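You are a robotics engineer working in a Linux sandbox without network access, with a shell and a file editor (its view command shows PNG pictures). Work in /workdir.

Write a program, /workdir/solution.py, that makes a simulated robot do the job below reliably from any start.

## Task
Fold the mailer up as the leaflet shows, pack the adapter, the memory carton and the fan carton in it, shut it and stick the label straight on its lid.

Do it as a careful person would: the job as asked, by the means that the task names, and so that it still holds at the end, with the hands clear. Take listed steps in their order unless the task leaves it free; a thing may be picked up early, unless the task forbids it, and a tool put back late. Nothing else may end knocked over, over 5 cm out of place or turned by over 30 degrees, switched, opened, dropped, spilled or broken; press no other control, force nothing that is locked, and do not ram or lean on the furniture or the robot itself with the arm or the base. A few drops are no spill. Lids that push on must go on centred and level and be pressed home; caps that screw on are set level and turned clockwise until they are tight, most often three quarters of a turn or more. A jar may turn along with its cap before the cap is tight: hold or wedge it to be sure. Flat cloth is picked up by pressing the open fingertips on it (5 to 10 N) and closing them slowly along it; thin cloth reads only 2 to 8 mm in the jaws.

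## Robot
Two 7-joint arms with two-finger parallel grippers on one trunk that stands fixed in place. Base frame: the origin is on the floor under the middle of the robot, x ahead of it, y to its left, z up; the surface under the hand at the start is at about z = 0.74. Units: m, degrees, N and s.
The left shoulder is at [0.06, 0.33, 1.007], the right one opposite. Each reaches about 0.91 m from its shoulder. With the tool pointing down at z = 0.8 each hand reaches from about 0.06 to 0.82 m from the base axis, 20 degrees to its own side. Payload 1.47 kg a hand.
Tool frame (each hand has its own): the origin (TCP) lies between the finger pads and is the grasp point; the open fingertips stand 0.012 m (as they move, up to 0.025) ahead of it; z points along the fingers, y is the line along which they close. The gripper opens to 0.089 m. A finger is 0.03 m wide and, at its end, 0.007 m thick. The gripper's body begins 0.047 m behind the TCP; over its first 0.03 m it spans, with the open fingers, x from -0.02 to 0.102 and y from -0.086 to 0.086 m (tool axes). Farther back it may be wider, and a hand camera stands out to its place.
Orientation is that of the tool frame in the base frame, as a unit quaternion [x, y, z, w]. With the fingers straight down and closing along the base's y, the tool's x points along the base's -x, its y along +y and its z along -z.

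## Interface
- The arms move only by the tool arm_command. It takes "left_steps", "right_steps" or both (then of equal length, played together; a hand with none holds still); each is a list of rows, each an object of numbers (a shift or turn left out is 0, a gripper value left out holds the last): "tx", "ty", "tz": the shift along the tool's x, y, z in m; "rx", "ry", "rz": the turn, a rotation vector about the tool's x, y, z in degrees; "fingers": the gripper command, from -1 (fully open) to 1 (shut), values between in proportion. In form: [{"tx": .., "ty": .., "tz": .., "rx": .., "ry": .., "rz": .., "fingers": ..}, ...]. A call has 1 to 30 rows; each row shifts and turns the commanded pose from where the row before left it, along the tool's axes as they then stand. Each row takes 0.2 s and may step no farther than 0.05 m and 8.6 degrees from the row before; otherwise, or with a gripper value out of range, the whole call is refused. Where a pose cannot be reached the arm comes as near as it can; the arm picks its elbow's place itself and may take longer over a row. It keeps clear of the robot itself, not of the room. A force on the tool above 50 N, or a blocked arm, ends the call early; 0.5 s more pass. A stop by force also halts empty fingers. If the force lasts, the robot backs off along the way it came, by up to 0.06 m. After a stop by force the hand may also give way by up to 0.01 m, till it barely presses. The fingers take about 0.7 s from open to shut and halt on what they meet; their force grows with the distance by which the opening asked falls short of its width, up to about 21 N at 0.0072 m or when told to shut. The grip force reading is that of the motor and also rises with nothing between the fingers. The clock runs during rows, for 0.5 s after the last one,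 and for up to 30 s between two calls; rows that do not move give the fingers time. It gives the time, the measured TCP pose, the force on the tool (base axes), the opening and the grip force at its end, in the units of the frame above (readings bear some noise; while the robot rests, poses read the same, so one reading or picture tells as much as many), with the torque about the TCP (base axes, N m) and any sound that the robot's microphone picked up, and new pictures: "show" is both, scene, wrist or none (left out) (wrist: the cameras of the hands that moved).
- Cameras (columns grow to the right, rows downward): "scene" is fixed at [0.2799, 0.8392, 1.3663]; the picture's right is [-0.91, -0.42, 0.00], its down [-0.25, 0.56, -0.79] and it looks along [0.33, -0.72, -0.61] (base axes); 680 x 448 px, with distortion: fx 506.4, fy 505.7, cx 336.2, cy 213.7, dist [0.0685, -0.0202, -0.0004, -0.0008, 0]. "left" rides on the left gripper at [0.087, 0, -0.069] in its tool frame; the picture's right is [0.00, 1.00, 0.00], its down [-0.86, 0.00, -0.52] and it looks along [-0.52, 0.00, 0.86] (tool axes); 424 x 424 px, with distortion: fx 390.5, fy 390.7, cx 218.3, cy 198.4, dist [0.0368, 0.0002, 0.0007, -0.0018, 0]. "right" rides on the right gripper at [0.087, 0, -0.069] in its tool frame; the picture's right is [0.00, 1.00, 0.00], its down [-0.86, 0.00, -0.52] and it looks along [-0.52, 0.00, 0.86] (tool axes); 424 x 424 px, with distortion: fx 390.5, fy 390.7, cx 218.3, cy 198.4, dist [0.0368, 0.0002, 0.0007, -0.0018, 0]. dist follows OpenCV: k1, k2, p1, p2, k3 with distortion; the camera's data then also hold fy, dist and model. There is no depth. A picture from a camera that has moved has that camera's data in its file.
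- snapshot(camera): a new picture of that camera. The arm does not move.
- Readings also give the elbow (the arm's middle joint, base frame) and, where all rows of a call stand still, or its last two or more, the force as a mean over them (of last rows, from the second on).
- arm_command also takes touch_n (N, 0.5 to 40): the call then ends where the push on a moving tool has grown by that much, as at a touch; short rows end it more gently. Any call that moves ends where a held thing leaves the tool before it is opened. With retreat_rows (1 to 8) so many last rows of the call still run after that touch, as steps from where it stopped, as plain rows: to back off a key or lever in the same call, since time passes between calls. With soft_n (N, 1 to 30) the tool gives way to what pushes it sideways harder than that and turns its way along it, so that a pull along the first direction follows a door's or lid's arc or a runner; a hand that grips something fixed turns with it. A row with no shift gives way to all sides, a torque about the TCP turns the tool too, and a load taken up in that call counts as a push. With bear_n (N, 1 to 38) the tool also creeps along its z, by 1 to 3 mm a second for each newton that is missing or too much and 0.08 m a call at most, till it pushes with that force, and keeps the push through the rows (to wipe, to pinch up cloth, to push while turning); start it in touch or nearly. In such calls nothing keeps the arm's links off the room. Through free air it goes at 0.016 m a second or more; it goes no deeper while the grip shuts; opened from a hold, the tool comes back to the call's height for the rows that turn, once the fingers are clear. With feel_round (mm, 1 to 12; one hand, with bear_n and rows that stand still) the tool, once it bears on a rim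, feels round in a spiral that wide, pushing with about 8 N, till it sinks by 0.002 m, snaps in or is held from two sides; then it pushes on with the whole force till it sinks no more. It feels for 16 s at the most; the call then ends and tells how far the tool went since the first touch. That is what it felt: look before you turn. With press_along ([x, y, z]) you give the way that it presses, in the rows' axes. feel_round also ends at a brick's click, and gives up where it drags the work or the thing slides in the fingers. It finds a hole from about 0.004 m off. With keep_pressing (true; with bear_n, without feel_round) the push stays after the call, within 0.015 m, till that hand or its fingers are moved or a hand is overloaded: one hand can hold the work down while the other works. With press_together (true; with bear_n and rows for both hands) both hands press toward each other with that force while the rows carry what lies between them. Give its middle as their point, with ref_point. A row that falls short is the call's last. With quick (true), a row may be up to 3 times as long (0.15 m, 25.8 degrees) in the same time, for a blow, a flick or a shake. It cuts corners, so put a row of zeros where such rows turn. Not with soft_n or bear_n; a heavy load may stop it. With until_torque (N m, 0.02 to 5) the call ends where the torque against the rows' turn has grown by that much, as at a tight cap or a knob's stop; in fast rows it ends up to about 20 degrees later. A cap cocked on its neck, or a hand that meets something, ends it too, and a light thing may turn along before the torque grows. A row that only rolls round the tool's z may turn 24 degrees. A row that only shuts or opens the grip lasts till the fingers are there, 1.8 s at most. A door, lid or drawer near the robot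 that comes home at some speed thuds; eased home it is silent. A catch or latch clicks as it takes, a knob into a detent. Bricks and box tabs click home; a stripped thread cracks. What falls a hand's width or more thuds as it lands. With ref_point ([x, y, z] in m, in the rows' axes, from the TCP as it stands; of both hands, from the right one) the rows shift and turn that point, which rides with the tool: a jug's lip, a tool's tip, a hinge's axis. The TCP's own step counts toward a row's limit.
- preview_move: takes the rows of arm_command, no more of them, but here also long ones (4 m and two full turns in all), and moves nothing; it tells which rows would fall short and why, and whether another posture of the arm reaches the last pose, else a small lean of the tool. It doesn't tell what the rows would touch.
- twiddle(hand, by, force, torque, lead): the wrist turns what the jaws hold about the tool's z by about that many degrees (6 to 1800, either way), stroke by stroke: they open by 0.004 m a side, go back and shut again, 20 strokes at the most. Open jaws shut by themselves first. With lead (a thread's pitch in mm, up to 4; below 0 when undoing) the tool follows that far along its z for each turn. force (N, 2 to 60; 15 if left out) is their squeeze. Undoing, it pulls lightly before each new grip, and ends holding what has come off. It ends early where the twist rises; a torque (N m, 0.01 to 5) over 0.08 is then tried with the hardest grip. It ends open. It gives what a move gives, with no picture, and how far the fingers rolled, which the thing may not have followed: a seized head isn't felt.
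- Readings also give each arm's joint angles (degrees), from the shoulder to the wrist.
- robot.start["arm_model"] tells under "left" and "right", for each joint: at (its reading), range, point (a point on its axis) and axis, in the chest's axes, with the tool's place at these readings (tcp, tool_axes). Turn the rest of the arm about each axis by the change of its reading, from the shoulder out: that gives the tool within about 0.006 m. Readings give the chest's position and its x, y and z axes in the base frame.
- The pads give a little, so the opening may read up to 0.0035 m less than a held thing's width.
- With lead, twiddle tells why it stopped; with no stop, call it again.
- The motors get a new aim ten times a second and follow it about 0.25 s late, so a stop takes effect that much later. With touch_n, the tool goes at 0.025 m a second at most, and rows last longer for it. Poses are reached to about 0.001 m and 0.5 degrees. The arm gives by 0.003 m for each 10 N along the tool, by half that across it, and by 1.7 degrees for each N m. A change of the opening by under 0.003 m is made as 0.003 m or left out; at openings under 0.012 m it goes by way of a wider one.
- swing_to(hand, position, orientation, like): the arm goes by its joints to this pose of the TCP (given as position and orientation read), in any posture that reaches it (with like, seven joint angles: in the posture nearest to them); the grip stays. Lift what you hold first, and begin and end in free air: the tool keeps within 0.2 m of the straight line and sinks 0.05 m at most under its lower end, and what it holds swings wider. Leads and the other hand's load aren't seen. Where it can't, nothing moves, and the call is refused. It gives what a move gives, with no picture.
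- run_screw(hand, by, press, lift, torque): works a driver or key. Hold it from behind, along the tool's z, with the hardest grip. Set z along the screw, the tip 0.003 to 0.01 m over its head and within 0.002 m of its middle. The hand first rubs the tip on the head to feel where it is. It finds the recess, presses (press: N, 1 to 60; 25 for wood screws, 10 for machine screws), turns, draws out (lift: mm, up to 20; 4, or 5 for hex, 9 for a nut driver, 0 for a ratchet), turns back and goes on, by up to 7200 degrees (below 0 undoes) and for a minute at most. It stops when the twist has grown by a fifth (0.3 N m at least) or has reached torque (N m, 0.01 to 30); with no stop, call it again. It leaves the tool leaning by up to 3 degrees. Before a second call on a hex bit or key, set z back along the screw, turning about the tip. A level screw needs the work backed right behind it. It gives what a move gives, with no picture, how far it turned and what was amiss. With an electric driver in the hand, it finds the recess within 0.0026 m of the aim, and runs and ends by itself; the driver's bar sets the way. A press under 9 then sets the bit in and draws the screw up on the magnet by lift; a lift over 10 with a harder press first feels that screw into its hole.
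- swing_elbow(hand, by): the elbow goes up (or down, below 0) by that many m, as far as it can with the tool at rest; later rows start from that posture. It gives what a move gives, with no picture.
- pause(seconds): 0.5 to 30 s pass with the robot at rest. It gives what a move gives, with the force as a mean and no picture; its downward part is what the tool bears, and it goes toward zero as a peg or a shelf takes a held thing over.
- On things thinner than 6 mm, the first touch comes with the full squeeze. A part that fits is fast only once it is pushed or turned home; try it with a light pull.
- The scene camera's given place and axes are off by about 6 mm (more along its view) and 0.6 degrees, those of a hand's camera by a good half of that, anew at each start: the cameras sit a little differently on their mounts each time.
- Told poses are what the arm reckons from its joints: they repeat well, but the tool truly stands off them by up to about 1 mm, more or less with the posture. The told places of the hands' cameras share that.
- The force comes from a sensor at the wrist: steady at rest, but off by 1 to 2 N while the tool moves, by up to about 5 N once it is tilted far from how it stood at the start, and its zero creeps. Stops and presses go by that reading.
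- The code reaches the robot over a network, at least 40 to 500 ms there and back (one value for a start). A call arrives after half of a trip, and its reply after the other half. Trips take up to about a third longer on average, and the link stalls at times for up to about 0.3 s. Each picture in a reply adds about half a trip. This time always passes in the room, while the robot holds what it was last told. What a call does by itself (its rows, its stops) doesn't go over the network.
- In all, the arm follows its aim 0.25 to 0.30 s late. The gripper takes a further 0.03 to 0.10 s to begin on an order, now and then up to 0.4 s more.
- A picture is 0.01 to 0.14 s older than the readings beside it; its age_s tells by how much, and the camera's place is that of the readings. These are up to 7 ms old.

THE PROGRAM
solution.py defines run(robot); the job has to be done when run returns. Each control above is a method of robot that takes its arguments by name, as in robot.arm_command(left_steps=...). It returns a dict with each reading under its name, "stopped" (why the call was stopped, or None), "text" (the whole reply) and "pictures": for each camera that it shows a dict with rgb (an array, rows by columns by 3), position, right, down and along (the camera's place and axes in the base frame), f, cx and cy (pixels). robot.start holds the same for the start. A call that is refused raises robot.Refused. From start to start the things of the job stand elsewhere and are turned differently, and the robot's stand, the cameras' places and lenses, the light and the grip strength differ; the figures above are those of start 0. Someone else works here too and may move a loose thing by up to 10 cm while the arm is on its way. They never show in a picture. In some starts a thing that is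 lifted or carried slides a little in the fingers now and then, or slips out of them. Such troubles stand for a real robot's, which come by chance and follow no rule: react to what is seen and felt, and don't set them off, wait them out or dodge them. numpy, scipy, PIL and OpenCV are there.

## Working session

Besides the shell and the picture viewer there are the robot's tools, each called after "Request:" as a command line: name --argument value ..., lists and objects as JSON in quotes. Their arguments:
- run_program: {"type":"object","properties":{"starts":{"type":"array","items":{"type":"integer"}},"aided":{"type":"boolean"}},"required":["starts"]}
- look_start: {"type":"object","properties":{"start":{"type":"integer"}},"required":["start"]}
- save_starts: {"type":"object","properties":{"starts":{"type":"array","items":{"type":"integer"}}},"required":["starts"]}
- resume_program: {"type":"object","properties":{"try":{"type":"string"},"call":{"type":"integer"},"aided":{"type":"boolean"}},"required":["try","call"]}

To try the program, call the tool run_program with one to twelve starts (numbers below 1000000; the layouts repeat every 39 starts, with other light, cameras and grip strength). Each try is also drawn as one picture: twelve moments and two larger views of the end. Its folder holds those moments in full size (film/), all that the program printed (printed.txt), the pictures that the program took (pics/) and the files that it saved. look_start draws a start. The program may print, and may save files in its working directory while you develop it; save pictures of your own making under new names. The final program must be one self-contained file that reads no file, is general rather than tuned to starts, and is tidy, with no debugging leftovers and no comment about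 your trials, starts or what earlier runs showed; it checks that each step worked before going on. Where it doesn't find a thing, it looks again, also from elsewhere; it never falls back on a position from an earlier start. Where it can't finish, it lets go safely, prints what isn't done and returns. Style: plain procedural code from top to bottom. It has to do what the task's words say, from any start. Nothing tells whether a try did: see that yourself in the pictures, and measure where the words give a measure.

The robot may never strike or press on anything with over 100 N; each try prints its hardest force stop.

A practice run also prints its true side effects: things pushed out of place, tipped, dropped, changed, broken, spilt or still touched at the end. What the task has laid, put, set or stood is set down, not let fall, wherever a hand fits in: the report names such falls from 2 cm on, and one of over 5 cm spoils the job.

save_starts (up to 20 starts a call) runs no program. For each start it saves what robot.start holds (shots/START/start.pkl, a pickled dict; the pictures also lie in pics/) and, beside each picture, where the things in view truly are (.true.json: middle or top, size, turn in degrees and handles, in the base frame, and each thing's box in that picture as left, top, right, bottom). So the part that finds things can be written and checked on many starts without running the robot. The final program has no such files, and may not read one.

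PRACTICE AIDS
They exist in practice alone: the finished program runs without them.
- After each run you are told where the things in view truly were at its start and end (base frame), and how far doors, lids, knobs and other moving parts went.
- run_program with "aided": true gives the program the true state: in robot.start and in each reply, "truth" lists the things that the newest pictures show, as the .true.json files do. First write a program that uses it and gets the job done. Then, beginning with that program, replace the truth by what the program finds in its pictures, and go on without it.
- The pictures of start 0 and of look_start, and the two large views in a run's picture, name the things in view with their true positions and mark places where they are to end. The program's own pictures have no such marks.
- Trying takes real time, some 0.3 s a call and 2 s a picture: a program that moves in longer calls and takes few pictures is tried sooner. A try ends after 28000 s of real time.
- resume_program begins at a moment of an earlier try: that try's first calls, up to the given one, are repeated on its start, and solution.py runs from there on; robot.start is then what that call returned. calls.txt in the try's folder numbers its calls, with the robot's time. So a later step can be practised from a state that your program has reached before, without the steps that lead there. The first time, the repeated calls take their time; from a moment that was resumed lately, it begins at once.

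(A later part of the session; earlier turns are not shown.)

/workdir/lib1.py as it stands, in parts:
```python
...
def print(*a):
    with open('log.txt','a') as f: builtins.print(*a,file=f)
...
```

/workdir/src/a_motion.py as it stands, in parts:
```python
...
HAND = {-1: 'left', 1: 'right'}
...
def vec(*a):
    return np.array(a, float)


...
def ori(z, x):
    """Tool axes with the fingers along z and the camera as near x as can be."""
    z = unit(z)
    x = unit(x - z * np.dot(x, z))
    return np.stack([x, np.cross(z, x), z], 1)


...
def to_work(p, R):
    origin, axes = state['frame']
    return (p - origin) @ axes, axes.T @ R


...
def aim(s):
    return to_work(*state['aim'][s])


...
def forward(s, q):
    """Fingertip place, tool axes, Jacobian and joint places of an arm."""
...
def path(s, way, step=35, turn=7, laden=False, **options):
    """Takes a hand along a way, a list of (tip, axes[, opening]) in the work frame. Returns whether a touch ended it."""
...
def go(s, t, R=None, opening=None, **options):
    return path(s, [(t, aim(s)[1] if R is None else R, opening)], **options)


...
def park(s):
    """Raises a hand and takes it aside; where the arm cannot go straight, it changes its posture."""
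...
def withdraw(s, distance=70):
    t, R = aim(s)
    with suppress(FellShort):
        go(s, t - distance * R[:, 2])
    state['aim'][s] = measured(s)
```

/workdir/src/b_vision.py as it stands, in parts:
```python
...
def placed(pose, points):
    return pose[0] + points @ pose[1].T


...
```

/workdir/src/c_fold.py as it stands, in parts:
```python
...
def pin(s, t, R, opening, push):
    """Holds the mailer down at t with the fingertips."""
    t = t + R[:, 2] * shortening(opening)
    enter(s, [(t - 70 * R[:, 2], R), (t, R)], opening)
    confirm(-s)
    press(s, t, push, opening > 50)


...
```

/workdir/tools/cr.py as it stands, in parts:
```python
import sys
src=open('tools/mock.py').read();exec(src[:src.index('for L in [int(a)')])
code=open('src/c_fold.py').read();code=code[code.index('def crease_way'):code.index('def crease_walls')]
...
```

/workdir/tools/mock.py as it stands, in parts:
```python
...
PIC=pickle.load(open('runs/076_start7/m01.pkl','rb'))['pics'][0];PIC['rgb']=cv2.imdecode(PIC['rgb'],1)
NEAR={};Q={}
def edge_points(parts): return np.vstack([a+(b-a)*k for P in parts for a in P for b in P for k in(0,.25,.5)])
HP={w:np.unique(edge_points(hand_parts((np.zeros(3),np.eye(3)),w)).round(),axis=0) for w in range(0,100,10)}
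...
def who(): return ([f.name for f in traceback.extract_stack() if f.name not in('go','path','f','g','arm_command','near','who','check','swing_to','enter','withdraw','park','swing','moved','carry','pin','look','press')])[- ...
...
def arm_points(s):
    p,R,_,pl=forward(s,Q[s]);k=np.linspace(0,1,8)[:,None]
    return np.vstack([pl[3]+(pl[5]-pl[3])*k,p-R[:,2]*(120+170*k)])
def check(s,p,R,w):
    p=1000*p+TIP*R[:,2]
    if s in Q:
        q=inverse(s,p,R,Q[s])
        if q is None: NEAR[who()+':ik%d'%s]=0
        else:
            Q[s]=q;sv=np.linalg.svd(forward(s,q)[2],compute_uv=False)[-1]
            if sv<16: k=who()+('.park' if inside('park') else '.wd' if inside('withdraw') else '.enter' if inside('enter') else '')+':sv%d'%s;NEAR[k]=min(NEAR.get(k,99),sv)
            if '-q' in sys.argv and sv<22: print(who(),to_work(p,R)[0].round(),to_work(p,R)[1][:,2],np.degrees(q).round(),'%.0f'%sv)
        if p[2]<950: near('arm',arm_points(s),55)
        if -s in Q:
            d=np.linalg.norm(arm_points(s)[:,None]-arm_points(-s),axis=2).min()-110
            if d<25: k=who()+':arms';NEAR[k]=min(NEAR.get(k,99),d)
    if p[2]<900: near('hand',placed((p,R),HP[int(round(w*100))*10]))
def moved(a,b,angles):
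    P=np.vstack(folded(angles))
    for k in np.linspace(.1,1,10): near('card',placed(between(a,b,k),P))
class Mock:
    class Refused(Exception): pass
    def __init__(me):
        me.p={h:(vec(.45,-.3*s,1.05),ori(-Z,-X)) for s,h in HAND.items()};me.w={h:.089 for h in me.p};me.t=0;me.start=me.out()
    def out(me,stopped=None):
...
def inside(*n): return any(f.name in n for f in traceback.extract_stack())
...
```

```bash
cd /workdir && python3 - <<'E'
import re
s=open('tools/mock.py').read()
s=s.replace("""            if d<25: k=who()+':arms';NEAR[k]=min(NEAR.get(k,99),d)
""","""            if d<25: k=who()+':arms';NEAR[k]=min(NEAR.get(k,99),d)
            WID[s]=w;H={a:placed(forward(a,Q[a])[:2],HP[int(round(WID.get(a,.089)*100))*10]) for a in HAND}
            if np.linalg.norm(H[1].mean(0)-H[-1].mean(0))<520:
                from scipy.spatial import cKDTree
                T={a:cKDTree(H[a]) for a in HAND}
                for tag,d in (('hh',T[1].query(H[-1])[0].min()),('hRaL',T[1].query(arm_points(-1))[0].min()-55),('hLaR',T[-1].query(arm_points(1))[0].min()-55)):
                    if d<LIM: k=who()+('.park' if inside('park') else '.wd' if inside('withdraw') else '.enter' if inside('enter') else '')+':'+tag;NEAR[k]=min(NEAR.get(k,99),d)
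                    if '-h' in sys.argv and d<60 and inside(*os.environ.get('IN','crease_walls').split()): print(who(),s,to_work(p,R)[0].round(),np.degrees(Q[s]).round(),tag,'%.0f'%d)
""").replace("NEAR={};Q={}","NEAR={};Q={};WID={};LIM=float(os.environ.get('LIM',25))")
open('tools/mock.py','w').write(s)
E
python3 tools/mock.py -h 30 | cut -c1-250 | tail -40; ls runs/102_start147/film runs/102_start147/*.png
```

```text
crease_walls -1 [-45.  21. 144.] [ 10.  -1.  12. 132. -27.  44. -48.] hLaR 58
crease_walls -1 [-45.  33. 147.] [ 10.   4.  11. 124. -23.  50. -54.] hLaR 51
crease_walls -1 [-45.  46. 149.] [ 10.   9.  11. 116. -20.  57. -58.] hh 47
crease_walls -1 [-45.  46. 149.] [ 10.   9.  11. 116. -20.  57. -58.] hLaR 47
crease_walls -1 [-45.  59. 149.] [ 10.  15.  11. 108. -18.  64. -62.] hh 32
crease_walls -1 [-45.  59. 149.] [ 10.  15.  11. 108. -18.  64. -62.] hLaR 44
crease_walls -1 [-45.  72. 149.] [  9.  21.  11.  99. -16.  71. -65.] hh 23
crease_walls -1 [-45.  72. 149.] [  9.  21.  11.  99. -16.  71. -65.] hLaR 35
crease_walls 1 [41. 97. 20.] [30. 55. -2. 72. 49. 56. -3.] hh 22
crease_walls 1 [41. 97. 20.] [30. 55. -2. 72. 49. 56. -3.] hLaR 34
crease_walls 1 [ 61. 105.  48.] [29. 51. -3. 74. 49. 59. -3.] hh 21
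crease_walls 1 [ 61. 105.  48.] [29. 51. -3. 74. 49. 59. -3.] hLaR 34
crease_walls 1 [ 61. 105.  86.] [29. 48. -3. 74. 47. 62. -1.] hh 5
crease_walls 1 [ 61. 105.  86.] [29. 48. -3. 74. 47. 62. -1.] hRaL 54
crease_walls 1 [ 61. 105.  86.] [29. 48. -3. 74. 47. 62. -1.] hLaR 12
crease_walls 1 [ 61. 105. 124.] [29. 45. -4. 73. 46. 65.  2.] hh 9
crease_walls 1 [ 61. 105. 124.] [29. 45. -4. 73. 46. 65.  2.] hRaL 30
crease_walls 1 [ 61. 105. 124.] [29. 45. -4. 73. 46. 65.  2.] hLaR 1
crease_walls 1 [ 61. 105. 162.] [29. 43. -4. 71. 45. 68.  5.] hh 5
crease_walls 1 [ 61. 105. 162.] [29. 43. -4. 71. 45. 68.  5.] hRaL 18
crease_walls 1 [ 61. 105. 162.] [29. 43. -4. 71. 45. 68.  5.] hLaR -9
crease_walls 1 [ 61. 105. 200.] [29. 41. -5. 68. 44. 72.  8.] hh 1
crease_walls 1 [ 61. 105. 200.] [29. 41. -5. 68. 44. 72.  8.] hRaL 8
crease_walls 1 [ 61. 105. 200.] [29. 41. -5. 68. 44. 72.  8.] hLaR 0
crease_walls 1 [ 89.  81. 217.] [29. 32. -5. 79. 44. 71.  5.] hh 3
crease_walls 1 [ 89.  81. 217.] [29. 32. -5. 79. 44. 71.  5.] hRaL 1
crease_walls 1 [ 89.  81. 217.] [29. 32. -5. 79. 44. 71.  5.] hLaR 28
crease_walls 1 [117.  57. 233.] [28. 24. -6. 88. 44. 71.  4.] hh 5
crease_walls 1 [117.  57. 233.] [28. 24. -6. 88. 44. 71.  4.] hRaL 21
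crease_walls 1 [117.  57. 233.] [28. 24. -6. 88. 44. 71.  4.] hLaR 59
crease_walls 1 [146.  32. 250.] [28. 17. -7. 96. 43. 72.  2.] hh 27
crease_walls 1 [146.  32. 250.] [28. 17. -7. 96. 43. 72.  2.] hRaL 47
The mailer is folded, packed, shut and labelled.
30 crease_walls:hh=23 crease_walls.wd:hh=21 crease_walls.park:hh=1 crease_walls.park:hLaR=-9 crease_walls.park:hRaL=1 shut_lid:hh=19 shut_lid:hLaR=20 shut_lid.wd:hh=19 shut_lid.wd:hLaR=22
runs/102_start147/film.png
runs/102_start147/s01_trouble.png
runs/102_start147/s02_trouble.png
runs/102_start147/s03_trouble.png
runs/102_start147/s04_trouble.png

runs/102_start147/film:
00_0s.png
01_15s.png
02_42s.png
03_60s.png
04_84s.png
05_101s.png
06_134s.png
07_159s.png
08_203s.png
09_232s.png
10_301s.png
11_339s.png
```

```bash
cd /workdir && ./ed <<'E'
@c_
    path(s, over)
    withdraw(-s)
    park(-s)
=>
    path(s, over)
    withdraw(-s, 220)
    park(-s)
E
./mk r1.py; cat mockall; time ./mockall | grep -v -e ^Stopped -e ^The | cut -c1-330
```

```text
#!/bin/bash
cd /workdir; export OMP_NUM_THREADS=1 OPENBLAS_NUM_THREADS=1
python3 tools/mock.py "$@" $(seq 0 19) > /tmp/m1.txt 2>&1 & python3 tools/mock.py "$@" $(seq 20 38) > /tmp/m2.txt 2>&1; wait; cat /tmp/m1.txt /tmp/m2.txt | sed "s/Trouble('a place is out of reach')/REACH/;s/'//g;s/:[0-9]\{3,4\}\([],]\)/\1/g" | grep -v '^The mailer'| sed 's/hold ([-0-9, ]*) [0-6]\.. *$//' | awk 'NF>1'
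0 fold_ears1:8.0 shut_lid:hh=19 shut_lid:hLaR=20 shut_lid.wd:hh=19 shut_lid.wd:hLaR=22
1 roll_side:hand/feeder=5 shut_lid:hh=19 shut_lid:hLaR=20 shut_lid.wd:hh=19 shut_lid.wd:hLaR=22
2 shut_lid:hh=18 shut_lid:hLaR=20 shut_lid.wd:hh=19 shut_lid.wd:hLaR=22
3 rake find_thing-1:7.8 rake-1:10.3 rake shut_lid:hh=19 shut_lid:hLaR=20 shut_lid.wd:hh=19 shut_lid.wd:hLaR=22
4 fold_ears1:9.3 survey:arms=21 drag_blank.wd:hRaL=17 drag_blank.park:hRaL=16 drag_blank.park:hh=18 overbend_back:hand/feeder=5 fold_ears:sv1=16 roll_side:hand/feeder=11 shut_lid:hh=18 shut_lid:hLaR=20 shut_lid.wd:hh=19 shut_lid.wd:hLaR=22
5 shut_lid:hh=19 shut_lid:hLaR=20 shut_lid.wd:hh=19 shut_lid.wd:hLaR=22
6 shut_lid:hh=19 shut_lid:hLaR=20 shut_lid.wd:hh=19 shut_lid.wd:hLaR=22
7 rake shut_lid:hh=19 shut_lid:hLaR=20 shut_lid.wd:hh=19 shut_lid.wd:hLaR=22
8 shut_lid:hh=18 shut_lid:hLaR=20 shut_lid.wd:hh=19 shut_lid.wd:hLaR=22
9 shut_lid:hh=19 shut_lid:hLaR=20 shut_lid.wd:hh=19 shut_lid.wd:hLaR=22
10 crease_walls:hh=23 crease_walls.wd:hh=23 fold_ears:hand/item=11 shut_lid:hh=19 shut_lid:hLaR=20 shut_lid.wd:hh=19 shut_lid.wd:hLaR=22
11 fold_ears1:7.8 shut_lid:hh=19 shut_lid:hLaR=20 shut_lid.wd:hh=19 shut_lid.wd:hLaR=22
12 fold_ears1:7.6 shut_lid:hh=18 shut_lid:hLaR=20 shut_lid.wd:hh=19 shut_lid.wd:hLaR=22
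13 locate-1:6.8 fold_ears1:7.3 shut_lid:hh=19 shut_lid:hLaR=20 shut_lid.wd:hh=19 shut_lid.wd:hLaR=22
14 shut_lid:hh=19 shut_lid:hLaR=20 shut_lid.wd:hh=19 shut_lid.wd:hLaR=22
15 locate-1:6.3 hold_front1:8.7 hold_front.enter:sv1=13 shut_lid:hh=18 shut_lid:hLaR=20 shut_lid.wd:hh=19 shut_lid.wd:hLaR=22
16 survey-1:7.2 survey-1:7.3 rake crease_walls:hh=23 crease_walls.wd:hh=23 shut_lid:hh=19 shut_lid:hRaL=20 shut_lid.wd:hh=19 shut_lid.wd:hRaL=22
17 find_thing-1:8.4 find_thing-1:8.4 survey:arms=-5 crease_walls:hh=23 crease_walls.wd:hh=23 shut_lid:hh=19 shut_lid:hLaR=20 shut_lid.wd:hh=19 shut_lid.wd:hLaR=22
18 shut_lid:hh=18 shut_lid:hLaR=20 shut_lid.wd:hh=19 shut_lid.wd:hLaR=22
19 crease_walls:hh=23 crease_walls.wd:hh=23 shut_lid:hh=18 shut_lid:hLaR=20 shut_lid.wd:hh=19 shut_lid.wd:hLaR=22
20 drag_blank.park:hh=19 overbend_back:hand/feeder=10 shut_lid:hh=19 shut_lid:hLaR=20 shut_lid.wd:hh=19 shut_lid.wd:hLaR=22
21 shut_lid:hh=19 shut_lid:hLaR=20 shut_lid.wd:hh=19 shut_lid.wd:hLaR=22
22 roll_side:hand/feeder=3 shut_lid:hh=18 shut_lid:hLaR=20 shut_lid.wd:hh=19 shut_lid.wd:hLaR=22
23 shut_lid:hh=19 shut_lid:hLaR=20 shut_lid.wd:hh=19 shut_lid.wd:hLaR=22
24 roll_side:hand/item=9 shut_lid:hh=18 shut_lid:hRaL=20 shut_lid.wd:hh=19 shut_lid.wd:hRaL=22
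25 fold_ears1:7.1 shut_lid:hh=18 shut_lid:hLaR=20 shut_lid.wd:hh=19 shut_lid.wd:hLaR=22
26 roll_side:hand/feeder=2 shut_lid:hh=19 shut_lid:hLaR=20 shut_lid.wd:hh=19 shut_lid.wd:hLaR=22
27 fold_ears1:7.1 shut_lid:hh=19 shut_lid:hLaR=20 shut_lid.wd:hh=19 shut_lid.wd:hLaR=22
28 fold_ears-1:6.9 overbend_back:arm/feeder=7 overbend_back:hand/feeder=-2 shut_lid:hh=18 shut_lid:hRaL=20 shut_lid.wd:hh=19 shut_lid.wd:hRaL=22
29 shut_lid:hh=18 shut_lid:hLaR=20 shut_lid.wd:hh=19 shut_lid.wd:hLaR=22
30 crease_walls:hh=23 crease_walls.wd:hh=23 shut_lid:hh=19 shut_lid:hLaR=20 shut_lid.wd:hh=19 shut_lid.wd:hLaR=22
31 fold_ears-1:6.6 crease_walls:hh=23 crease_walls.wd:hh=23 shut_lid:hh=18 shut_lid:hRaL=20 shut_lid.wd:hh=19 shut_lid.wd:hRaL=22
32 fold_ears:hand/item=11 shut_lid:hh=19 shut_lid:hLaR=20 shut_lid.wd:hh=19 shut_lid.wd:hLaR=22
33 shut_lid:hh=19 shut_lid:hLaR=20 shut_lid.wd:hh=19 shut_lid.wd:hLaR=22
34 fold_ears1:6.2 roll_side:hand/feeder=12 shut_lid:hh=18 shut_lid:hLaR=20 shut_lid.wd:hh=19 shut_lid.wd:hLaR=22
35 fold_ears1:6.9 shut_lid:hh=19 shut_lid:hLaR=20 shut_lid.wd:hh=19 shut_lid.wd:hLaR=22
36 fold_ears-1:6.6 shut_lid:hh=19 shut_lid:hLaR=20 shut_lid.wd:hh=19 shut_lid.wd:hLaR=22
37 shut_lid:hh=19 shut_lid:hLaR=20 shut_lid.wd:hh=19 shut_lid.wd:hLaR=22
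38 drag_blank.wd:hRaL=21 drag_blank.park:hRaL=17 drag_blank.park:hh=8 overbend_back:hand/feeder=9 shut_lid:hh=19 shut_lid:hLaR=20 shut_lid.wd:hh=19 shut_lid.wd:hLaR=22
real	5m28.919s
user	10m28.349s
sys	0m4.147s
```

```bash
cd /workdir && ./ed <<'E'
@c_
        pin(s, vec(0, 20, 3), ori(-Z, Y), 86, 10)
=>
        pin(s, vec(0, 20, 3), ori(-Z, Y), 86, 10)
        if s * t[0] < -40:
            go(-s, aim(-s)[0] + t[0] * X, step=45)
E
./mk r1.py; sed -i "s/os.environ.get('LIM',25)/os.environ.get('LIM',17.5)/" tools/mock.py; (python3 tools/mock.py 38 20 & python3 tools/mock.py 4 17; wait) | grep -v ^The | cut -c1-250
```

```text
38 overbend_back:hand/feeder=9
4 fold_ears1:9.3 survey:arms=21 overbend_back:hand/feeder=5 fold_ears:sv1=16 roll_side:hand/feeder=11
17 find_thing-1:8.4 find_thing-1:8.4 survey:arms=-5
20 overbend_back:hand/feeder=10
```

Request:
run_program --starts '[147,149,150,151,152,153,154,155]'

```text
start 147: the program ran to its end; ended at 1189 s after 639 calls; force stops 0; side effects: none; picture: runs/103_start147/film.png
truly, at the start (base frame, m): mailer middle [0.554, 0.178, 0.741], turned -96.0 degrees; adapter middle [0.77, 0.422, 0.758], turned -137.0 degrees; mailer inside top [0.558, 0.178, 0.743], turned -96.0 degrees; memory carton middle [0.718, 0.477, 0.754], turned -137.0 degrees; fan carton middle [0.662, 0.536, 0.755], turned -137.0 degrees; label middle [0.783, -0.062, 0.815], turned -77.0 degrees; mailer left inner wall middle [0.573, 0.371, 0.741], turned to 0.0 degrees (shut 90.0, open 0.0); mailer left front ear middle [0.477, 0.303, 0.741], turned to -0.0 degrees (shut 90.0, open 0.0); mailer left wall top middle [0.57, 0.337, 0.741], turned to 0.0 degrees (shut 90.0, open 0.0); mailer right front ear middle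 [0.454, 0.071, 0.741], turned to -0.0 degrees (shut 90.0, open 0.0); mailer left outer wall middle [0.567, 0.303, 0.741], turned to -0.0 degrees (shut 90.0, open 0.0); mailer right inner wall middle [0.535, -0.015, 0.741], turned to 0.0 degrees (shut 90.0, open 0.0); mailer right wall top middle [0.539, 0.019, 0.741], turned to 0.0 degrees (shut 90.0, open 0.0); mailer right outer wall middle [0.542, 0.054, 0.741], turned to -0.0 degrees (shut 90.0, open 0.0); grey work tray middle [0.714, 0.482, 0.744], turned -137.0 degrees; mailer left back ear middle [0.654, 0.285, 0.741], turned to 0.0 degrees (shut 90.0, open 0.0)
truly, at the end (base frame, m): label middle [0.577, 0.105, 0.804], turned -87.0 degrees; mailer right wall top middle [0.579, 0.035, 0.804], turned to 91.3 degrees (shut 90.0, open 0.0); mailer left wall top middle [0.57, 0.216, 0.804], turned to 91.7 degrees (shut 90.0, open 0.0); mailer right outer wall middle [0.579, 0.032, 0.773], turned to 89.6 degrees (shut 90.0, open 0.0); mailer right lid wing middle [0.58, 0.045, 0.779], turned to 94.2 degrees (shut 90.0, open 0.0); mailer right inner wall middle [0.579, 0.039, 0.773], turned to 88.0 degrees (shut 90.0, open 0.0); mailer left lid wing middle [0.572, 0.208, 0.779], turned to 90.1 degrees (shut 90.0, open 0.0); mailer left outer wall middle [0.57, 0.219, 0.773], turned to 89.6 degrees (shut 90.0, open 0.0); mailer left inner wall middle [0.57, 0.212, 0.773], turned to 87.7 degrees (shut 90.0, open 0.0); mailer lid middle [0.575, 0.126, 0.802], turned to 91.5 degrees (shut 90.0, open 0.0); mailer front wall middle [0.515, 0.123, 0.773], turned to 89.4 degrees (shut 90.0, open 0.0); mailer tuck flap middle [0.519, 0.123, 0.772], turned to 88.1 degrees (shut 90.0, open 0.0); mailer back wall middle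 [0.633, 0.129, 0.773], turned to 90.8 degrees (shut 90.0, open 0.0); label feeder middle [0.819, -0.054, 0.777], turned -77.0 degrees; grey work tray middle [0.714, 0.482, 0.744], turned -137.0 degrees
truly, parts that move: mailer left inner wall turns from 90 (shut) to 0 (open) degrees: 0 at the start, 0 to 106 on the way, 87.7 at the end; mailer left front ear turns from 90 (shut) to 0 (open) degrees: -0 at the start, -1.5 to 155.6 on the way, 89.5 at the end; mailer left wall top turns from 90 (shut) to 0 (open) degrees: 0 at the start, 0 to 99.6 on the way, 91.7 at the end; mailer right front ear turns from 90 (shut) to 0 (open) degrees: -0 at the start, -1.4 to 158.6 on the way, 89.5 at the end; mailer left outer wall turns from 90 (shut) to 0 (open) degrees: -0 at the start, -0 to 90.4 on the way, 89.6 at the end; mailer right inner wall turns from 90 (shut) to 0 (open) degrees: 0 at the start, 0 to 109 on the way, 88 at the end; mailer right wall top turns from 90 (shut) to 0 (open) degrees: 0 at the start, -0.1 to 99.2 on the way, 91.3 at the end; mailer right outer wall turns from 90 (shut) to 0 (open) degrees: -0 at the start, -0.5 to 90.4 on the way, 89.6 at the end
The mailer is folded, packed, shut and labelled.

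start 149: the program ran to its end; ended at 1068 s after 655 calls; force stops 0; side effects: none; picture: runs/103_start149/film.png
truly, at the start (base frame, m): mailer middle [0.598, 0.13, 0.741], turned -71.0 degrees; adapter middle [0.558, 0.432, 0.758], turned 86.0 degrees; mailer inside top [0.602, 0.132, 0.743], turned -71.0 degrees; memory carton middle [0.634, 0.427, 0.754], turned 86.0 degrees; fan carton middle [0.715, 0.421, 0.755], turned 86.0 degrees; label middle [0.697, -0.188, 0.815], turned -112.0 degrees; mailer right front ear middle [0.551, -0.008, 0.741], turned to -0.0 degrees (shut 90.0, open 0.0); mailer front wall middle [0.513, 0.101, 0.741], turned to 0.0 degrees (shut 90.0, open 0.0); mailer left inner wall middle [0.536, 0.314, 0.741], turned to 0.0 degrees (shut 90.0, open 0.0); mailer left wall top middle [0.547, 0.282, 0.741], turned to 0.0 degrees (shut 90.0, open 0.0); mailer right outer wall middle [0.638, 0.012, 0.741], turned to -0.0 degrees (shut 90.0, open 0.0); mailer right wall top middle [0.649, -0.021, 0.741], turned to 0.0 degrees (shut 90.0, open 0.0); grey work tray middle [0.64, 0.426, 0.744], turned 86.0 degrees; mailer left outer wall middle [0.558, 0.249, 0.741], turned to -0.0 degrees (shut 90.0, open 0.0); mailer right inner wall middle [0.66, -0.054, 0.741], turned to 0.0 degrees (shut 90.0, open 0.0); mailer left front ear middle [0.476, 0.212, 0.741], turned to -0.0 degrees (shut 90.0, open 0.0)
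truly, at the end (base frame, m): label middle [0.57, 0.029, 0.804], turned -89.0 degrees; mailer right wall top middle [0.572, -0.041, 0.805], turned to 84.2 degrees (shut 90.0, open 0.0); mailer left wall top middle [0.566, 0.139, 0.805], turned to 87.0 degrees (shut 90.0, open 0.0); mailer right outer wall middle [0.572, -0.044, 0.773], turned to 89.6 degrees (shut 90.0, open 0.0); mailer right lid wing middle [0.573, -0.031, 0.779], turned to 93.9 degrees (shut 90.0, open 0.0); mailer right inner wall middle [0.572, -0.037, 0.774], turned to 95.1 degrees (shut 90.0, open 0.0); mailer left lid wing middle [0.567, 0.131, 0.779], turned to 90.1 degrees (shut 90.0, open 0.0); mailer left outer wall middle [0.566, 0.143, 0.773], turned to 89.6 degrees (shut 90.0, open 0.0); label feeder middle [0.731, -0.201, 0.777], turned -112.0 degrees; mailer lid middle [0.57, 0.049, 0.802], turned to 91.5 degrees (shut 90.0, open 0.0); mailer front wall middle [0.51, 0.047, 0.773], turned to 89.4 degrees (shut 90.0, open 0.0); mailer tuck flap middle [0.513, 0.047, 0.772], turned to 88.1 degrees (shut 90.0, open 0.0); mailer back wall middle [0.628, 0.051, 0.773], turned to 90.8 degrees (shut 90.0, open 0.0); grey work tray middle [0.64, 0.426, 0.744], turned 86.0 degrees; blue plug middle [0.555, -0.455, 0.744], turned 4.0 degrees; red plug middle [0.602, -0.451, 0.745], turned 4.0 degrees
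truly, parts that move: mailer right front ear turns from 90 (shut) to 0 (open) degrees: -0 at the start, -1.5 to 156.3 on the way, 89.5 at the end; mailer front wall turns from 90 (shut) to 0 (open) degrees: 0 at the start, 0 to 125.6 on the way, 89.4 at the end; mailer left inner wall turns from 90 (shut) to 0 (open) degrees: 0 at the start, 0 to 106.8 on the way, 92.3 at the end; mailer left wall top turns from 90 (shut) to 0 (open) degrees: 0 at the start, 0 to 99.5 on the way, 87 at the end; mailer right outer wall turns from 90 (shut) to 0 (open) degrees: -0 at the start, -0.6 to 90.4 on the way, 89.6 at the end; mailer right wall top turns from 90 (shut) to 0 (open) degrees: 0 at the start, -0.1 to 99.5 on the way, 84.2 at the end; mailer left outer wall turns from 90 (shut) to 0 (open) degrees: -0 at the start, -0 to 90.4 on the way, 89.6 at the end; mailer right inner wall turns from 90 (shut) to 0 (open) degrees: 0 at the start, 0 to 110.1 on the way, 95.1 at the end
The mailer is folded, packed, shut and labelled.

start 150: the program ran to its end; ended at 1197 s after 653 calls; force stops 0; side effects: none; picture: runs/103_start150/film.png
truly, at the start (base frame, m): mailer middle [0.492, -0.051, 0.741], turned -108.0 degrees; adapter middle [0.623, 0.248, 0.758], turned 114.0 degrees; mailer inside top [0.496, -0.052, 0.743], turned -108.0 degrees; memory carton middle [0.692, 0.279, 0.754], turned 114.0 degrees; fan carton middle [0.766, 0.312, 0.755], turned 114.0 degrees; label middle [0.578, -0.372, 0.815], turned -65.0 degrees; mailer right front ear middle [0.372, -0.135, 0.741], turned to -0.0 degrees (shut 90.0, open 0.0); mailer front wall middle [0.406, -0.024, 0.741], turned to 0.0 degrees (shut 90.0, open 0.0); mailer right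 outer wall middle [0.454, -0.17, 0.741], turned to -0.0 degrees (shut 90.0, open 0.0); mailer right wall top middle [0.443, -0.203, 0.741], turned to 0.0 degrees (shut 90.0, open 0.0); mailer right inner wall middle [0.433, -0.236, 0.741], turned to 0.0 degrees (shut 90.0, open 0.0); mailer right back ear middle [0.541, -0.189, 0.741], turned to 0.0 degrees (shut 90.0, open 0.0); mailer left front ear middle [0.442, 0.087, 0.741], turned to -0.0 degrees (shut 90.0, open 0.0); mailer back wall middle [0.578, -0.079, 0.741], turned to -0.0 degrees (shut 90.0, open 0.0); mailer left outer wall middle [0.53, 0.068, 0.741], turned to -0.0 degrees (shut 90.0, open 0.0); mailer left wall top middle [0.541, 0.101, 0.741], turned to 0.0 degrees (shut 90.0, open 0.0)
truly, at the end (base frame, m): label middle [0.516, 0.002, 0.804], turned -88.0 degrees; mailer right wall top middle [0.521, -0.067, 0.805], turned to 90.3 degrees (shut 90.0, open 0.0); mailer left wall top middle [0.515, 0.113, 0.804], turned to 92.9 degrees (shut 90.0, open 0.0); mailer right outer wall middle [0.521, -0.07, 0.773], turned to 89.6 degrees (shut 90.0, open 0.0); mailer right lid wing middle [0.522, -0.057, 0.779], turned to 94.0 degrees (shut 90.0, open 0.0); mailer right inner wall middle [0.521, -0.063, 0.773], turned to 89.1 degrees (shut 90.0, open 0.0); mailer left lid wing middle [0.516, 0.105, 0.779], turned to 91.5 degrees (shut 90.0, open 0.0); mailer left outer wall middle [0.515, 0.117, 0.773], turned to 89.6 degrees (shut 90.0, open 0.0); label feeder middle [0.612, -0.356, 0.777], turned -65.0 degrees; mailer lid middle [0.519, 0.023, 0.802], turned to 91.5 degrees (shut 90.0, open 0.0); mailer front wall middle [0.459, 0.021, 0.773], turned to 89.4 degrees (shut 90.0, open 0.0);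 mailer tuck flap middle [0.462, 0.021, 0.772], turned to 88.1 degrees (shut 90.0, open 0.0); mailer back wall middle [0.577, 0.025, 0.773], turned to 90.8 degrees (shut 90.0, open 0.0); grey work tray middle [0.698, 0.281, 0.744], turned 114.0 degrees
truly, parts that move: mailer right front ear turns from 90 (shut) to 0 (open) degrees: -0 at the start, -1.5 to 153.5 on the way, 89.5 at the end; mailer front wall turns from 90 (shut) to 0 (open) degrees: 0 at the start, 0 to 125.1 on the way, 89.4 at the end; mailer right outer wall turns from 90 (shut) to 0 (open) degrees: -0 at the start, -0 to 90.4 on the way, 89.6 at the end; mailer right wall top turns from 90 (shut) to 0 (open) degrees: 0 at the start, 0 to 99.4 on the way, 90.3 at the end; mailer right inner wall turns from 90 (shut) to 0 (open) degrees: 0 at the start, 0 to 109.9 on the way, 89.1 at the end; mailer right back ear turns from 90 (shut) to 0 (open) degrees: 0 at the start, -69.9 to 159.2 on the way, 89.5 at the end; mailer left front ear turns from 90 (shut) to 0 (open) degrees: -0 at the start, -1.5 to 158.4 on the way, 89.5 at the end; mailer back wall turns from 90 (shut) to 0 (open) degrees: -0 at the start, -0 to 160.1 on the way, 90.8 at the end
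The mailer is folded, packed, shut and labelled.

start 151: the program ran to its end; ended at 1060 s after 633 calls; force stops 0; side effects: none; picture: runs/103_start151/film.png
truly, at the start (base frame, m): mailer middle [0.454, 0.102, 0.741], turned -107.0 degrees; adapter middle [0.513, 0.465, 0.758], turned 76.0 degrees; mailer inside top [0.458, 0.101, 0.743], turned -107.0 degrees; memory carton middle [0.586, 0.446, 0.754], turned 76.0 degrees; fan carton middle [0.665, 0.426, 0.755], turned 76.0 degrees; label middle [0.583, -0.227, 0.815], turned -120.0 degrees; grey work tray middle [0.592, 0.445, 0.744], turned 76.0 degrees; mailer left inner wall middle [0.51, 0.288, 0.741], turned to 0.0 degrees (shut 90.0, open 0.0); mailer right outer wall middle [0.418, -0.017, 0.741], turned to -0.0 degrees (shut 90.0, open 0.0); mailer right back ear middle [0.506, -0.035, 0.741], turned to 0.0 degrees (shut 90.0, open 0.0); mailer right wall top middle [0.408, -0.051, 0.741], turned to 0.0 degrees (shut 90.0, open 0.0); mailer left wall top middle [0.5, 0.255, 0.741], turned to 0.0 degrees (shut 90.0, open 0.0); mailer right inner wall middle [0.398, -0.083, 0.741], turned to 0.0 degrees (shut 90.0, open 0.0); mailer left front ear middle [0.402, 0.239, 0.741], turned to -0.0 degrees (shut 90.0, open 0.0); mailer back wall middle [0.541, 0.076, 0.741], turned to -0.0 degrees (shut 90.0, open 0.0); mailer right front ear middle [0.335, 0.017, 0.741], turned to -0.0 degrees (shut 90.0, open 0.0)
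truly, at the end (base frame, m): label middle [0.513, 0.01, 0.804], turned -89.0 degrees; mailer right wall top middle [0.515, -0.059, 0.805], turned to 84.7 degrees (shut 90.0, open 0.0); mailer left wall top middle [0.512, 0.121, 0.804], turned to 90.6 degrees (shut 90.0, open 0.0); label feeder middle [0.615, -0.246, 0.777], turned -120.0 degrees; mailer right outer wall middle [0.515, -0.063, 0.773], turned to 89.6 degrees (shut 90.0, open 0.0); mailer right lid wing middle [0.516, -0.05, 0.779], turned to 93.6 degrees (shut 90.0, open 0.0); mailer right inner wall middle [0.515, -0.055, 0.774], turned to 94.6 degrees (shut 90.0, open 0.0); mailer left outer wall middle [0.512, 0.124, 0.773], turned to 89.6 degrees (shut 90.0, open 0.0); mailer left lid wing middle [0.513, 0.112, 0.779], turned to 92.9 degrees (shut 90.0, open 0.0); mailer lid middle [0.514, 0.031, 0.802], turned to 91.5 degrees (shut 90.0, open 0.0); mailer front wall middle [0.454, 0.03, 0.773], turned to 89.4 degrees (shut 90.0, open 0.0); mailer tuck flap middle [0.458, 0.03, 0.772], turned to 88.1 degrees (shut 90.0, open 0.0); mailer back wall middle [0.572, 0.032, 0.773], turned to 90.8 degrees (shut 90.0, open 0.0); yellow plug middle [0.511, -0.45, 0.746], turned 5.0 degrees; red plug middle [0.465, -0.455, 0.745], turned 5.0 degrees; blue plug middle [0.418, -0.459, 0.744], turned 5.0 degrees
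truly, parts that move: mailer left inner wall turns from 90 (shut) to 0 (open) degrees: 0 at the start, 0 to 108.9 on the way, 88.8 at the end; mailer right outer wall turns from 90 (shut) to 0 (open) degrees: -0 at the start, -0 to 90.4 on the way, 89.6 at the end; mailer right back ear turns from 90 (shut) to 0 (open) degrees: 0 at the start, -72 to 159.5 on the way, 89.5 at the end; mailer right wall top turns from 90 (shut) to 0 (open) degrees: 0 at the start, -0.1 to 99.3 on the way, 84.7 at the end; mailer left wall top turns from 90 (shut) to 0 (open) degrees: 0 at the start, 0 to 99.4 on the way, 90.6 at the end; mailer right inner wall turns from 90 (shut) to 0 (open) degrees: 0 at the start, 0 to 110 on the way, 94.6 at the end; mailer left front ear turns from 90 (shut) to 0 (open) degrees: -0 at the start, -1.5 to 158.9 on the way, 89.5 at the end; mailer back wall turns from 90 (shut) to 0 (open) degrees: -0 at the start, -0 to 160.7 on the way, 90.8 at the end
The mailer is folded, packed, shut and labelled.

start 152: the program ran to its end; ended at 1226 s after 631 calls; force stops 0; side effects: none; picture: runs/103_start152/film.png
truly, at the start (base frame, m): mailer middle [0.515, -0.001, 0.741], turned -88.0 degrees; adapter middle [0.61, 0.336, 0.758], turned -87.0 degrees; mailer inside top [0.519, -0.001, 0.743], turned -88.0 degrees; memory carton middle [0.534, 0.331, 0.754], turned -87.0 degrees; fan carton middle [0.453, 0.327, 0.755], turned -87.0 degrees; label middle [0.628, -0.253, 0.815], turned -58.0 degrees; mailer right front ear middle [0.429, -0.119, 0.741], turned to -0.0 degrees (shut 90.0, open 0.0); grey work tray middle [0.528, 0.331, 0.744], turned -87.0 degrees; mailer front wall middle [0.425, -0.003, 0.741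], turned to 0.0 degrees (shut 90.0, open 0.0); mailer right outer wall middle [0.518, -0.126, 0.741], turned to -0.0 degrees (shut 90.0, open 0.0); mailer right wall top middle [0.52, -0.16, 0.741], turned to 0.0 degrees (shut 90.0, open 0.0); mailer right inner wall middle [0.521, -0.195, 0.741], turned to 0.0 degrees (shut 90.0, open 0.0); mailer right back ear middle [0.607, -0.114, 0.741], turned to 0.0 degrees (shut 90.0, open 0.0); mailer back wall middle [0.605, 0.002, 0.741], turned to -0.0 degrees (shut 90.0, open 0.0); mailer left front ear middle [0.422, 0.113, 0.741], turned to -0.0 degrees (shut 90.0, open 0.0); mailer left outer wall middle [0.511, 0.124, 0.741], turned to -0.0 degrees (shut 90.0, open 0.0)
truly, at the end (base frame, m): label middle [0.521, 0.003, 0.804], turned -88.0 degrees; mailer right wall top middle [0.523, -0.066, 0.805], turned to 89.5 degrees (shut 90.0, open 0.0); mailer left wall top middle [0.516, 0.114, 0.804], turned to 93.4 degrees (shut 90.0, open 0.0); mailer right outer wall middle [0.524, -0.07, 0.773], turned to 89.6 degrees (shut 90.0, open 0.0); mailer right lid wing middle [0.524, -0.056, 0.779], turned to 95.5 degrees (shut 90.0, open 0.0); mailer right inner wall middle [0.523, -0.062, 0.774], turned to 89.8 degrees (shut 90.0, open 0.0); label feeder middle [0.66, -0.234, 0.777], turned -58.0 degrees; mailer left outer wall middle [0.516, 0.117, 0.773], turned to 89.6 degrees (shut 90.0, open 0.0); mailer left lid wing middle [0.518, 0.105, 0.779], turned to 93.3 degrees (shut 90.0, open 0.0); mailer lid middle [0.52, 0.024, 0.802], turned to 91.5 degrees (shut 90.0, open 0.0); grey work tray middle [0.528, 0.331, 0.744], turned -87.0 degrees; mailer front wall middle [0.461, 0.022, 0.773], turned to 89.4 degrees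 (shut 90.0, open 0.0); mailer tuck flap middle [0.464, 0.022, 0.772], turned to 88.1 degrees (shut 90.0, open 0.0); mailer back wall middle [0.578, 0.026, 0.773], turned to 90.8 degrees (shut 90.0, open 0.0); red plug middle [0.545, -0.527, 0.745], turned 10.0 degrees; blue plug middle [0.499, -0.536, 0.744], turned 10.0 degrees
truly, parts that move: mailer right front ear turns from 90 (shut) to 0 (open) degrees: -0 at the start, -1.5 to 156.4 on the way, 89.5 at the end; mailer front wall turns from 90 (shut) to 0 (open) degrees: 0 at the start, 0 to 124.6 on the way, 89.4 at the end; mailer right outer wall turns from 90 (shut) to 0 (open) degrees: -0 at the start, -0.3 to 90.4 on the way, 89.6 at the end; mailer right wall top turns from 90 (shut) to 0 (open) degrees: 0 at the start, -0.1 to 99.4 on the way, 89.5 at the end; mailer right inner wall turns from 90 (shut) to 0 (open) degrees: 0 at the start, 0 to 109.3 on the way, 89.8 at the end; mailer right back ear turns from 90 (shut) to 0 (open) degrees: 0 at the start, -69.3 to 157.8 on the way, 89.5 at the end; mailer back wall turns from 90 (shut) to 0 (open) degrees: -0 at the start, -0 to 159.9 on the way, 90.8 at the end; mailer left front ear turns from 90 (shut) to 0 (open) degrees: -0 at the start, -1.5 to 156.6 on the way, 89.5 at the end
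The mailer is folded, packed, shut and labelled.

start 153: the program ran to its end; ended at 1214 s after 670 calls; force stops 0; side effects: none; picture: runs/103_start153/film.png
truly, at the start (base frame, m): mailer middle [0.434, -0.022, 0.741], turned -100.0 degrees; adapter middle [0.571, 0.267, 0.758], turned -91.0 degrees; mailer inside top [0.438, -0.022, 0.743], turned -100.0 degrees; memory carton middle [0.495, 0.269, 0.754], turned -91.0 degrees; fan carton middle [0.414, 0.27, 0.755], turned -91.0 degrees; label middle [0.622, -0.268, 0.815], turned -74.0 degrees; grey work tray middle [0.489, 0.269, 0.744], turned -91.0 degrees; mailer right outer wall middle [0.413, -0.145, 0.741], turned to -0.0 degrees (shut 90.0, open 0.0); mailer right wall top middle [0.407, -0.179, 0.741], turned to 0.0 degrees (shut 90.0, open 0.0); mailer right back ear middle [0.503, -0.151, 0.741], turned to 0.0 degrees (shut 90.0, open 0.0); mailer right inner wall middle [0.402, -0.213, 0.741], turned to 0.0 degrees (shut 90.0, open 0.0); mailer right front ear middle [0.327, -0.121, 0.741], turned to -0.0 degrees (shut 90.0, open 0.0); mailer left inner wall middle [0.466, 0.17, 0.741], turned to 0.0 degrees (shut 90.0, open 0.0); mailer back wall middle [0.523, -0.037, 0.741], turned to -0.0 degrees (shut 90.0, open 0.0); mailer right lid wing middle [0.594, -0.155, 0.741], turned to 0.0 degrees (shut 90.0, open 0.0); mailer left wall top middle [0.461, 0.136, 0.741], turned to 0.0 degrees (shut 90.0, open 0.0)
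truly, at the end (base frame, m): label middle [0.517, 0.003, 0.804], turned -88.0 degrees; mailer right wall top middle [0.52, -0.066, 0.805], turned to 89.1 degrees (shut 90.0, open 0.0); mailer left wall top middle [0.513, 0.114, 0.804], turned to 92.1 degrees (shut 90.0, open 0.0); mailer right outer wall middle [0.521, -0.07, 0.773], turned to 89.6 degrees (shut 90.0, open 0.0); mailer right lid wing middle [0.521, -0.056, 0.779], turned to 95.7 degrees (shut 90.0, open 0.0); mailer right inner wall middle [0.52, -0.063, 0.774], turned to 90.3 degrees (shut 90.0, open 0.0); mailer left outer wall middle [0.513, 0.117, 0.773], turned to 89.6 degrees (shut 90.0, open 0.0); mailer left lid wing middle [0.515, 0.104, 0.779], turned to 93.5 degrees (shut 90.0, open 0.0); label feeder middle [0.657, -0.258, 0.777], turned -74.0 degrees; grey work tray middle [0.489, 0.269, 0.744], turned -91.0 degrees; mailer lid middle [0.518, 0.024, 0.802], turned to 91.4 degrees (shut 90.0, open 0.0); mailer front wall middle [0.458, 0.021, 0.773], turned to 89.4 degrees (shut 90.0, open 0.0); mailer tuck flap middle [0.461, 0.022, 0.772], turned to 88.1 degrees (shut 90.0, open 0.0); mailer back wall middle [0.575, 0.026, 0.773], turned to 90.9 degrees (shut 90.0, open 0.0)
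truly, parts that move: mailer right outer wall turns from 90 (shut) to 0 (open) degrees: -0 at the start, -0.6 to 90.4 on the way, 89.6 at the end; mailer right wall top turns from 90 (shut) to 0 (open) degrees: 0 at the start, -0.1 to 99.5 on the way, 89.1 at the end; mailer right back ear turns from 90 (shut) to 0 (open) degrees: 0 at the start, -69.5 to 158.9 on the way, 89.5 at the end; mailer right inner wall turns from 90 (shut) to 0 (open) degrees: 0 at the start, 0 to 110.3 on the way, 90.3 at the end; mailer right front ear turns from 90 (shut) to 0 (open) degrees: -0 at the start, -1.5 to 155.8 on the way, 89.5 at the end; mailer left inner wall turns from 90 (shut) to 0 (open) degrees: 0 at the start, 0 to 109.3 on the way, 87.3 at the end; mailer back wall turns from 90 (shut) to 0 (open) degrees: -0 at the start, -0 to 160 on the way, 90.9 at the end; mailer right lid wing turns from 90 (shut) to 0 (open) degrees: 0 at the start, 0 to 166.5 on the way, 95.7 at the end
The mailer is folded, packed, shut and labelled.

start 154: the program ran to its end; ended at 1225 s after 708 calls; force stops 0; side effects: none; picture: runs/103_start154/film.png
truly, at the start (base frame, m): mailer middle [0.521, -0.075, 0.741], turned -57.0 degrees; adapter middle [0.549, 0.273, 0.758], turned -97.0 degrees; mailer inside top [0.524, -0.073, 0.743], turned -57.0 degrees; memory carton middle [0.474, 0.282, 0.754], turned -97.0 degrees; fan carton middle [0.393, 0.293, 0.755], turned -97.0 degrees; label middle [0.671, -0.315, 0.815], turned -91.0 degrees; mailer front wall middle [0.446, -0.125, 0.741], turned to 0.0 degrees (shut 90.0, open 0.0); mailer right front ear middle [0.51, -0.221, 0.741], turned to -0.0 degrees (shut 90.0, open 0.0); mailer left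 front ear middle [0.383, -0.027, 0.741], turned to -0.0 degrees (shut 90.0, open 0.0); mailer right outer wall middle [0.59, -0.18, 0.741], turned to -0.0 degrees (shut 90.0, open 0.0); grey work tray middle [0.468, 0.283, 0.744], turned -97.0 degrees; mailer right wall top middle [0.609, -0.209, 0.741], turned to 0.0 degrees (shut 90.0, open 0.0); mailer left inner wall middle [0.414, 0.087, 0.741], turned to 0.0 degrees (shut 90.0, open 0.0); mailer left wall top middle [0.433, 0.058, 0.741], turned to 0.0 degrees (shut 90.0, open 0.0); mailer left outer wall middle [0.452, 0.029, 0.741], turned to -0.0 degrees (shut 90.0, open 0.0); mailer right inner wall middle [0.627, -0.238, 0.741], turned to 0.0 degrees (shut 90.0, open 0.0)
truly, at the end (base frame, m): label middle [0.514, 0.008, 0.804], turned -89.0 degrees; mailer right wall top middle [0.514, -0.062, 0.805], turned to 85.8 degrees (shut 90.0, open 0.0); mailer left wall top middle [0.51, 0.118, 0.805], turned to 85.9 degrees (shut 90.0, open 0.0); mailer right outer wall middle [0.514, -0.066, 0.773], turned to 89.6 degrees (shut 90.0, open 0.0); mailer right lid wing middle [0.515, -0.052, 0.779], turned to 95.9 degrees (shut 90.0, open 0.0); mailer right inner wall middle [0.514, -0.059, 0.774], turned to 93.5 degrees (shut 90.0, open 0.0); mailer left outer wall middle [0.51, 0.121, 0.773], turned to 89.6 degrees (shut 90.0, open 0.0); mailer left lid wing middle [0.512, 0.109, 0.779], turned to 93.3 degrees (shut 90.0, open 0.0); mailer left inner wall middle [0.511, 0.114, 0.774], turned to 93.5 degrees (shut 90.0, open 0.0); grey work tray middle [0.468, 0.283, 0.744], turned -97.0 degrees; mailer lid middle [0.513, 0.028, 0.802], turned to 91.5 degrees (shut 90.0, open 0.0); mailer front wall middle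 [0.453, 0.027, 0.773], turned to 89.4 degrees (shut 90.0, open 0.0); mailer tuck flap middle [0.456, 0.027, 0.772], turned to 88.1 degrees (shut 90.0, open 0.0); mailer back wall middle [0.571, 0.029, 0.773], turned to 90.8 degrees (shut 90.0, open 0.0); label feeder middle [0.708, -0.315, 0.777], turned -91.0 degrees
truly, parts that move: mailer front wall turns from 90 (shut) to 0 (open) degrees: 0 at the start, 0 to 125.5 on the way, 89.4 at the end; mailer right front ear turns from 90 (shut) to 0 (open) degrees: -0 at the start, -1.5 to 157.1 on the way, 89.5 at the end; mailer left front ear turns from 90 (shut) to 0 (open) degrees: -0 at the start, -1.4 to 155.5 on the way, 89.5 at the end; mailer right outer wall turns from 90 (shut) to 0 (open) degrees: -0 at the start, -0.8 to 90.4 on the way, 89.6 at the end; mailer right wall top turns from 90 (shut) to 0 (open) degrees: 0 at the start, 0 to 99.4 on the way, 85.8 at the end; mailer left inner wall turns from 90 (shut) to 0 (open) degrees: 0 at the start, 0 to 109.5 on the way, 93.5 at the end; mailer left wall top turns from 90 (shut) to 0 (open) degrees: 0 at the start, -0.1 to 99.6 on the way, 85.9 at the end; mailer left outer wall turns from 90 (shut) to 0 (open) degrees: -0 at the start, -0 to 90.4 on the way, 89.6 at the end
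The mailer is folded, packed, shut and labelled.

start 155: the program ran to its end; ended at 1031 s after 633 calls; force stops 0; side effects: none; picture: runs/103_start155/film.png
truly, at the start (base frame, m): mailer middle [0.506, 0.102, 0.741], turned -84.0 degrees; adapter middle [0.771, 0.321, 0.758], turned -97.0 degrees; mailer inside top [0.51, 0.102, 0.743], turned -84.0 degrees; memory carton middle [0.695, 0.33, 0.754], turned -97.0 degrees; fan carton middle [0.615, 0.34, 0.755], turned -97.0 degrees; label middle [0.563, -0.314, 0.815], turned -62.0 degrees; mailer right inner wall middle [0.525, -0.092, 0.741], turned to 0.0 degrees (shut 90.0, open 0.0); mailer right wall top middle [0.522, -0.058, 0.741], turned to 0.0 degrees (shut 90.0, open 0.0); mailer right front ear middle [0.429, -0.023, 0.741], turned to -0.0 degrees (shut 90.0, open 0.0); mailer right outer wall middle [0.519, -0.023, 0.741], turned to -0.0 degrees (shut 90.0, open 0.0); mailer right back ear middle [0.606, -0.005, 0.741], turned to 0.0 degrees (shut 90.0, open 0.0); label feeder middle [0.596, -0.296, 0.777], turned -62.0 degrees; mailer front wall middle [0.416, 0.093, 0.741], turned to 0.0 degrees (shut 90.0, open 0.0); mailer left front ear middle [0.406, 0.208, 0.741], turned to -0.0 degrees (shut 90.0, open 0.0); mailer back wall middle [0.596, 0.11, 0.741], turned to -0.0 degrees (shut 90.0, open 0.0); mailer left inner wall middle [0.487, 0.295, 0.741], turned to 0.0 degrees (shut 90.0, open 0.0)
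truly, at the end (base frame, m): label middle [0.52, 0.001, 0.804], turned -86.0 degrees; mailer right wall top middle [0.525, -0.069, 0.805], turned to 89.4 degrees (shut 90.0, open 0.0); mailer left wall top middle [0.516, 0.111, 0.804], turned to 93.0 degrees (shut 90.0, open 0.0); label feeder middle [0.596, -0.296, 0.777], turned -62.0 degrees; mailer right outer wall middle [0.525, -0.072, 0.773], turned to 89.6 degrees (shut 90.0, open 0.0); mailer right lid wing middle [0.526, -0.059, 0.779], turned to 94.6 degrees (shut 90.0, open 0.0); mailer right inner wall middle [0.525, -0.065, 0.774], turned to 89.9 degrees (shut 90.0, open 0.0); mailer left lid wing middle [0.517, 0.103, 0.779], turned to 91.9 degrees (shut 90.0, open 0.0); mailer left outer wall middle [0.516, 0.115, 0.773], turned to 89.6 degrees (shut 90.0, open 0.0); mailer lid middle [0.521, 0.021, 0.802], turned to 91.5 degrees (shut 90.0, open 0.0); mailer front wall middle [0.461, 0.018, 0.773], turned to 89.4 degrees (shut 90.0, open 0.0); mailer tuck flap middle [0.464, 0.018, 0.772], turned to 88.1 degrees (shut 90.0, open 0.0); mailer back wall middle [0.579, 0.024, 0.773], turned to 90.8 degrees (shut 90.0, open 0.0); grey work tray middle [0.689, 0.331, 0.744], turned -97.0 degrees; yellow plug middle [0.495, -0.525, 0.746], turned -2.0 degrees; red plug middle [0.448, -0.525, 0.745], turned -2.0 degrees
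truly, parts that move: mailer right inner wall turns from 90 (shut) to 0 (open) degrees: 0 at the start, 0 to 108.9 on the way, 89.9 at the end; mailer right wall top turns from 90 (shut) to 0 (open) degrees: 0 at the start, -0.1 to 99.5 on the way, 89.4 at the end; mailer right front ear turns from 90 (shut) to 0 (open) degrees: -0 at the start, -1.5 to 156.4 on the way, 89.5 at the end; mailer right outer wall turns from 90 (shut) to 0 (open) degrees: -0 at the start, -0.2 to 90.4 on the way, 89.6 at the end; mailer right back ear turns from 90 (shut) to 0 (open) degrees: 0 at the start, -70.3 to 158.2 on the way, 89.5 at the end; mailer front wall turns from 90 (shut) to 0 (open) degrees: 0 at the start, 0 to 125.2 on the way, 89.4 at the end; mailer left front ear turns from 90 (shut) to 0 (open) degrees: -0 at the start, -0.4 to 154.2 on the way, 89.5 at the end; mailer back wall turns from 90 (shut) to 0 (open) degrees: -0 at the start, -0 to 160.3 on the way, 90.8 at the end
The mailer is folded, packed, shut and labelled.
```

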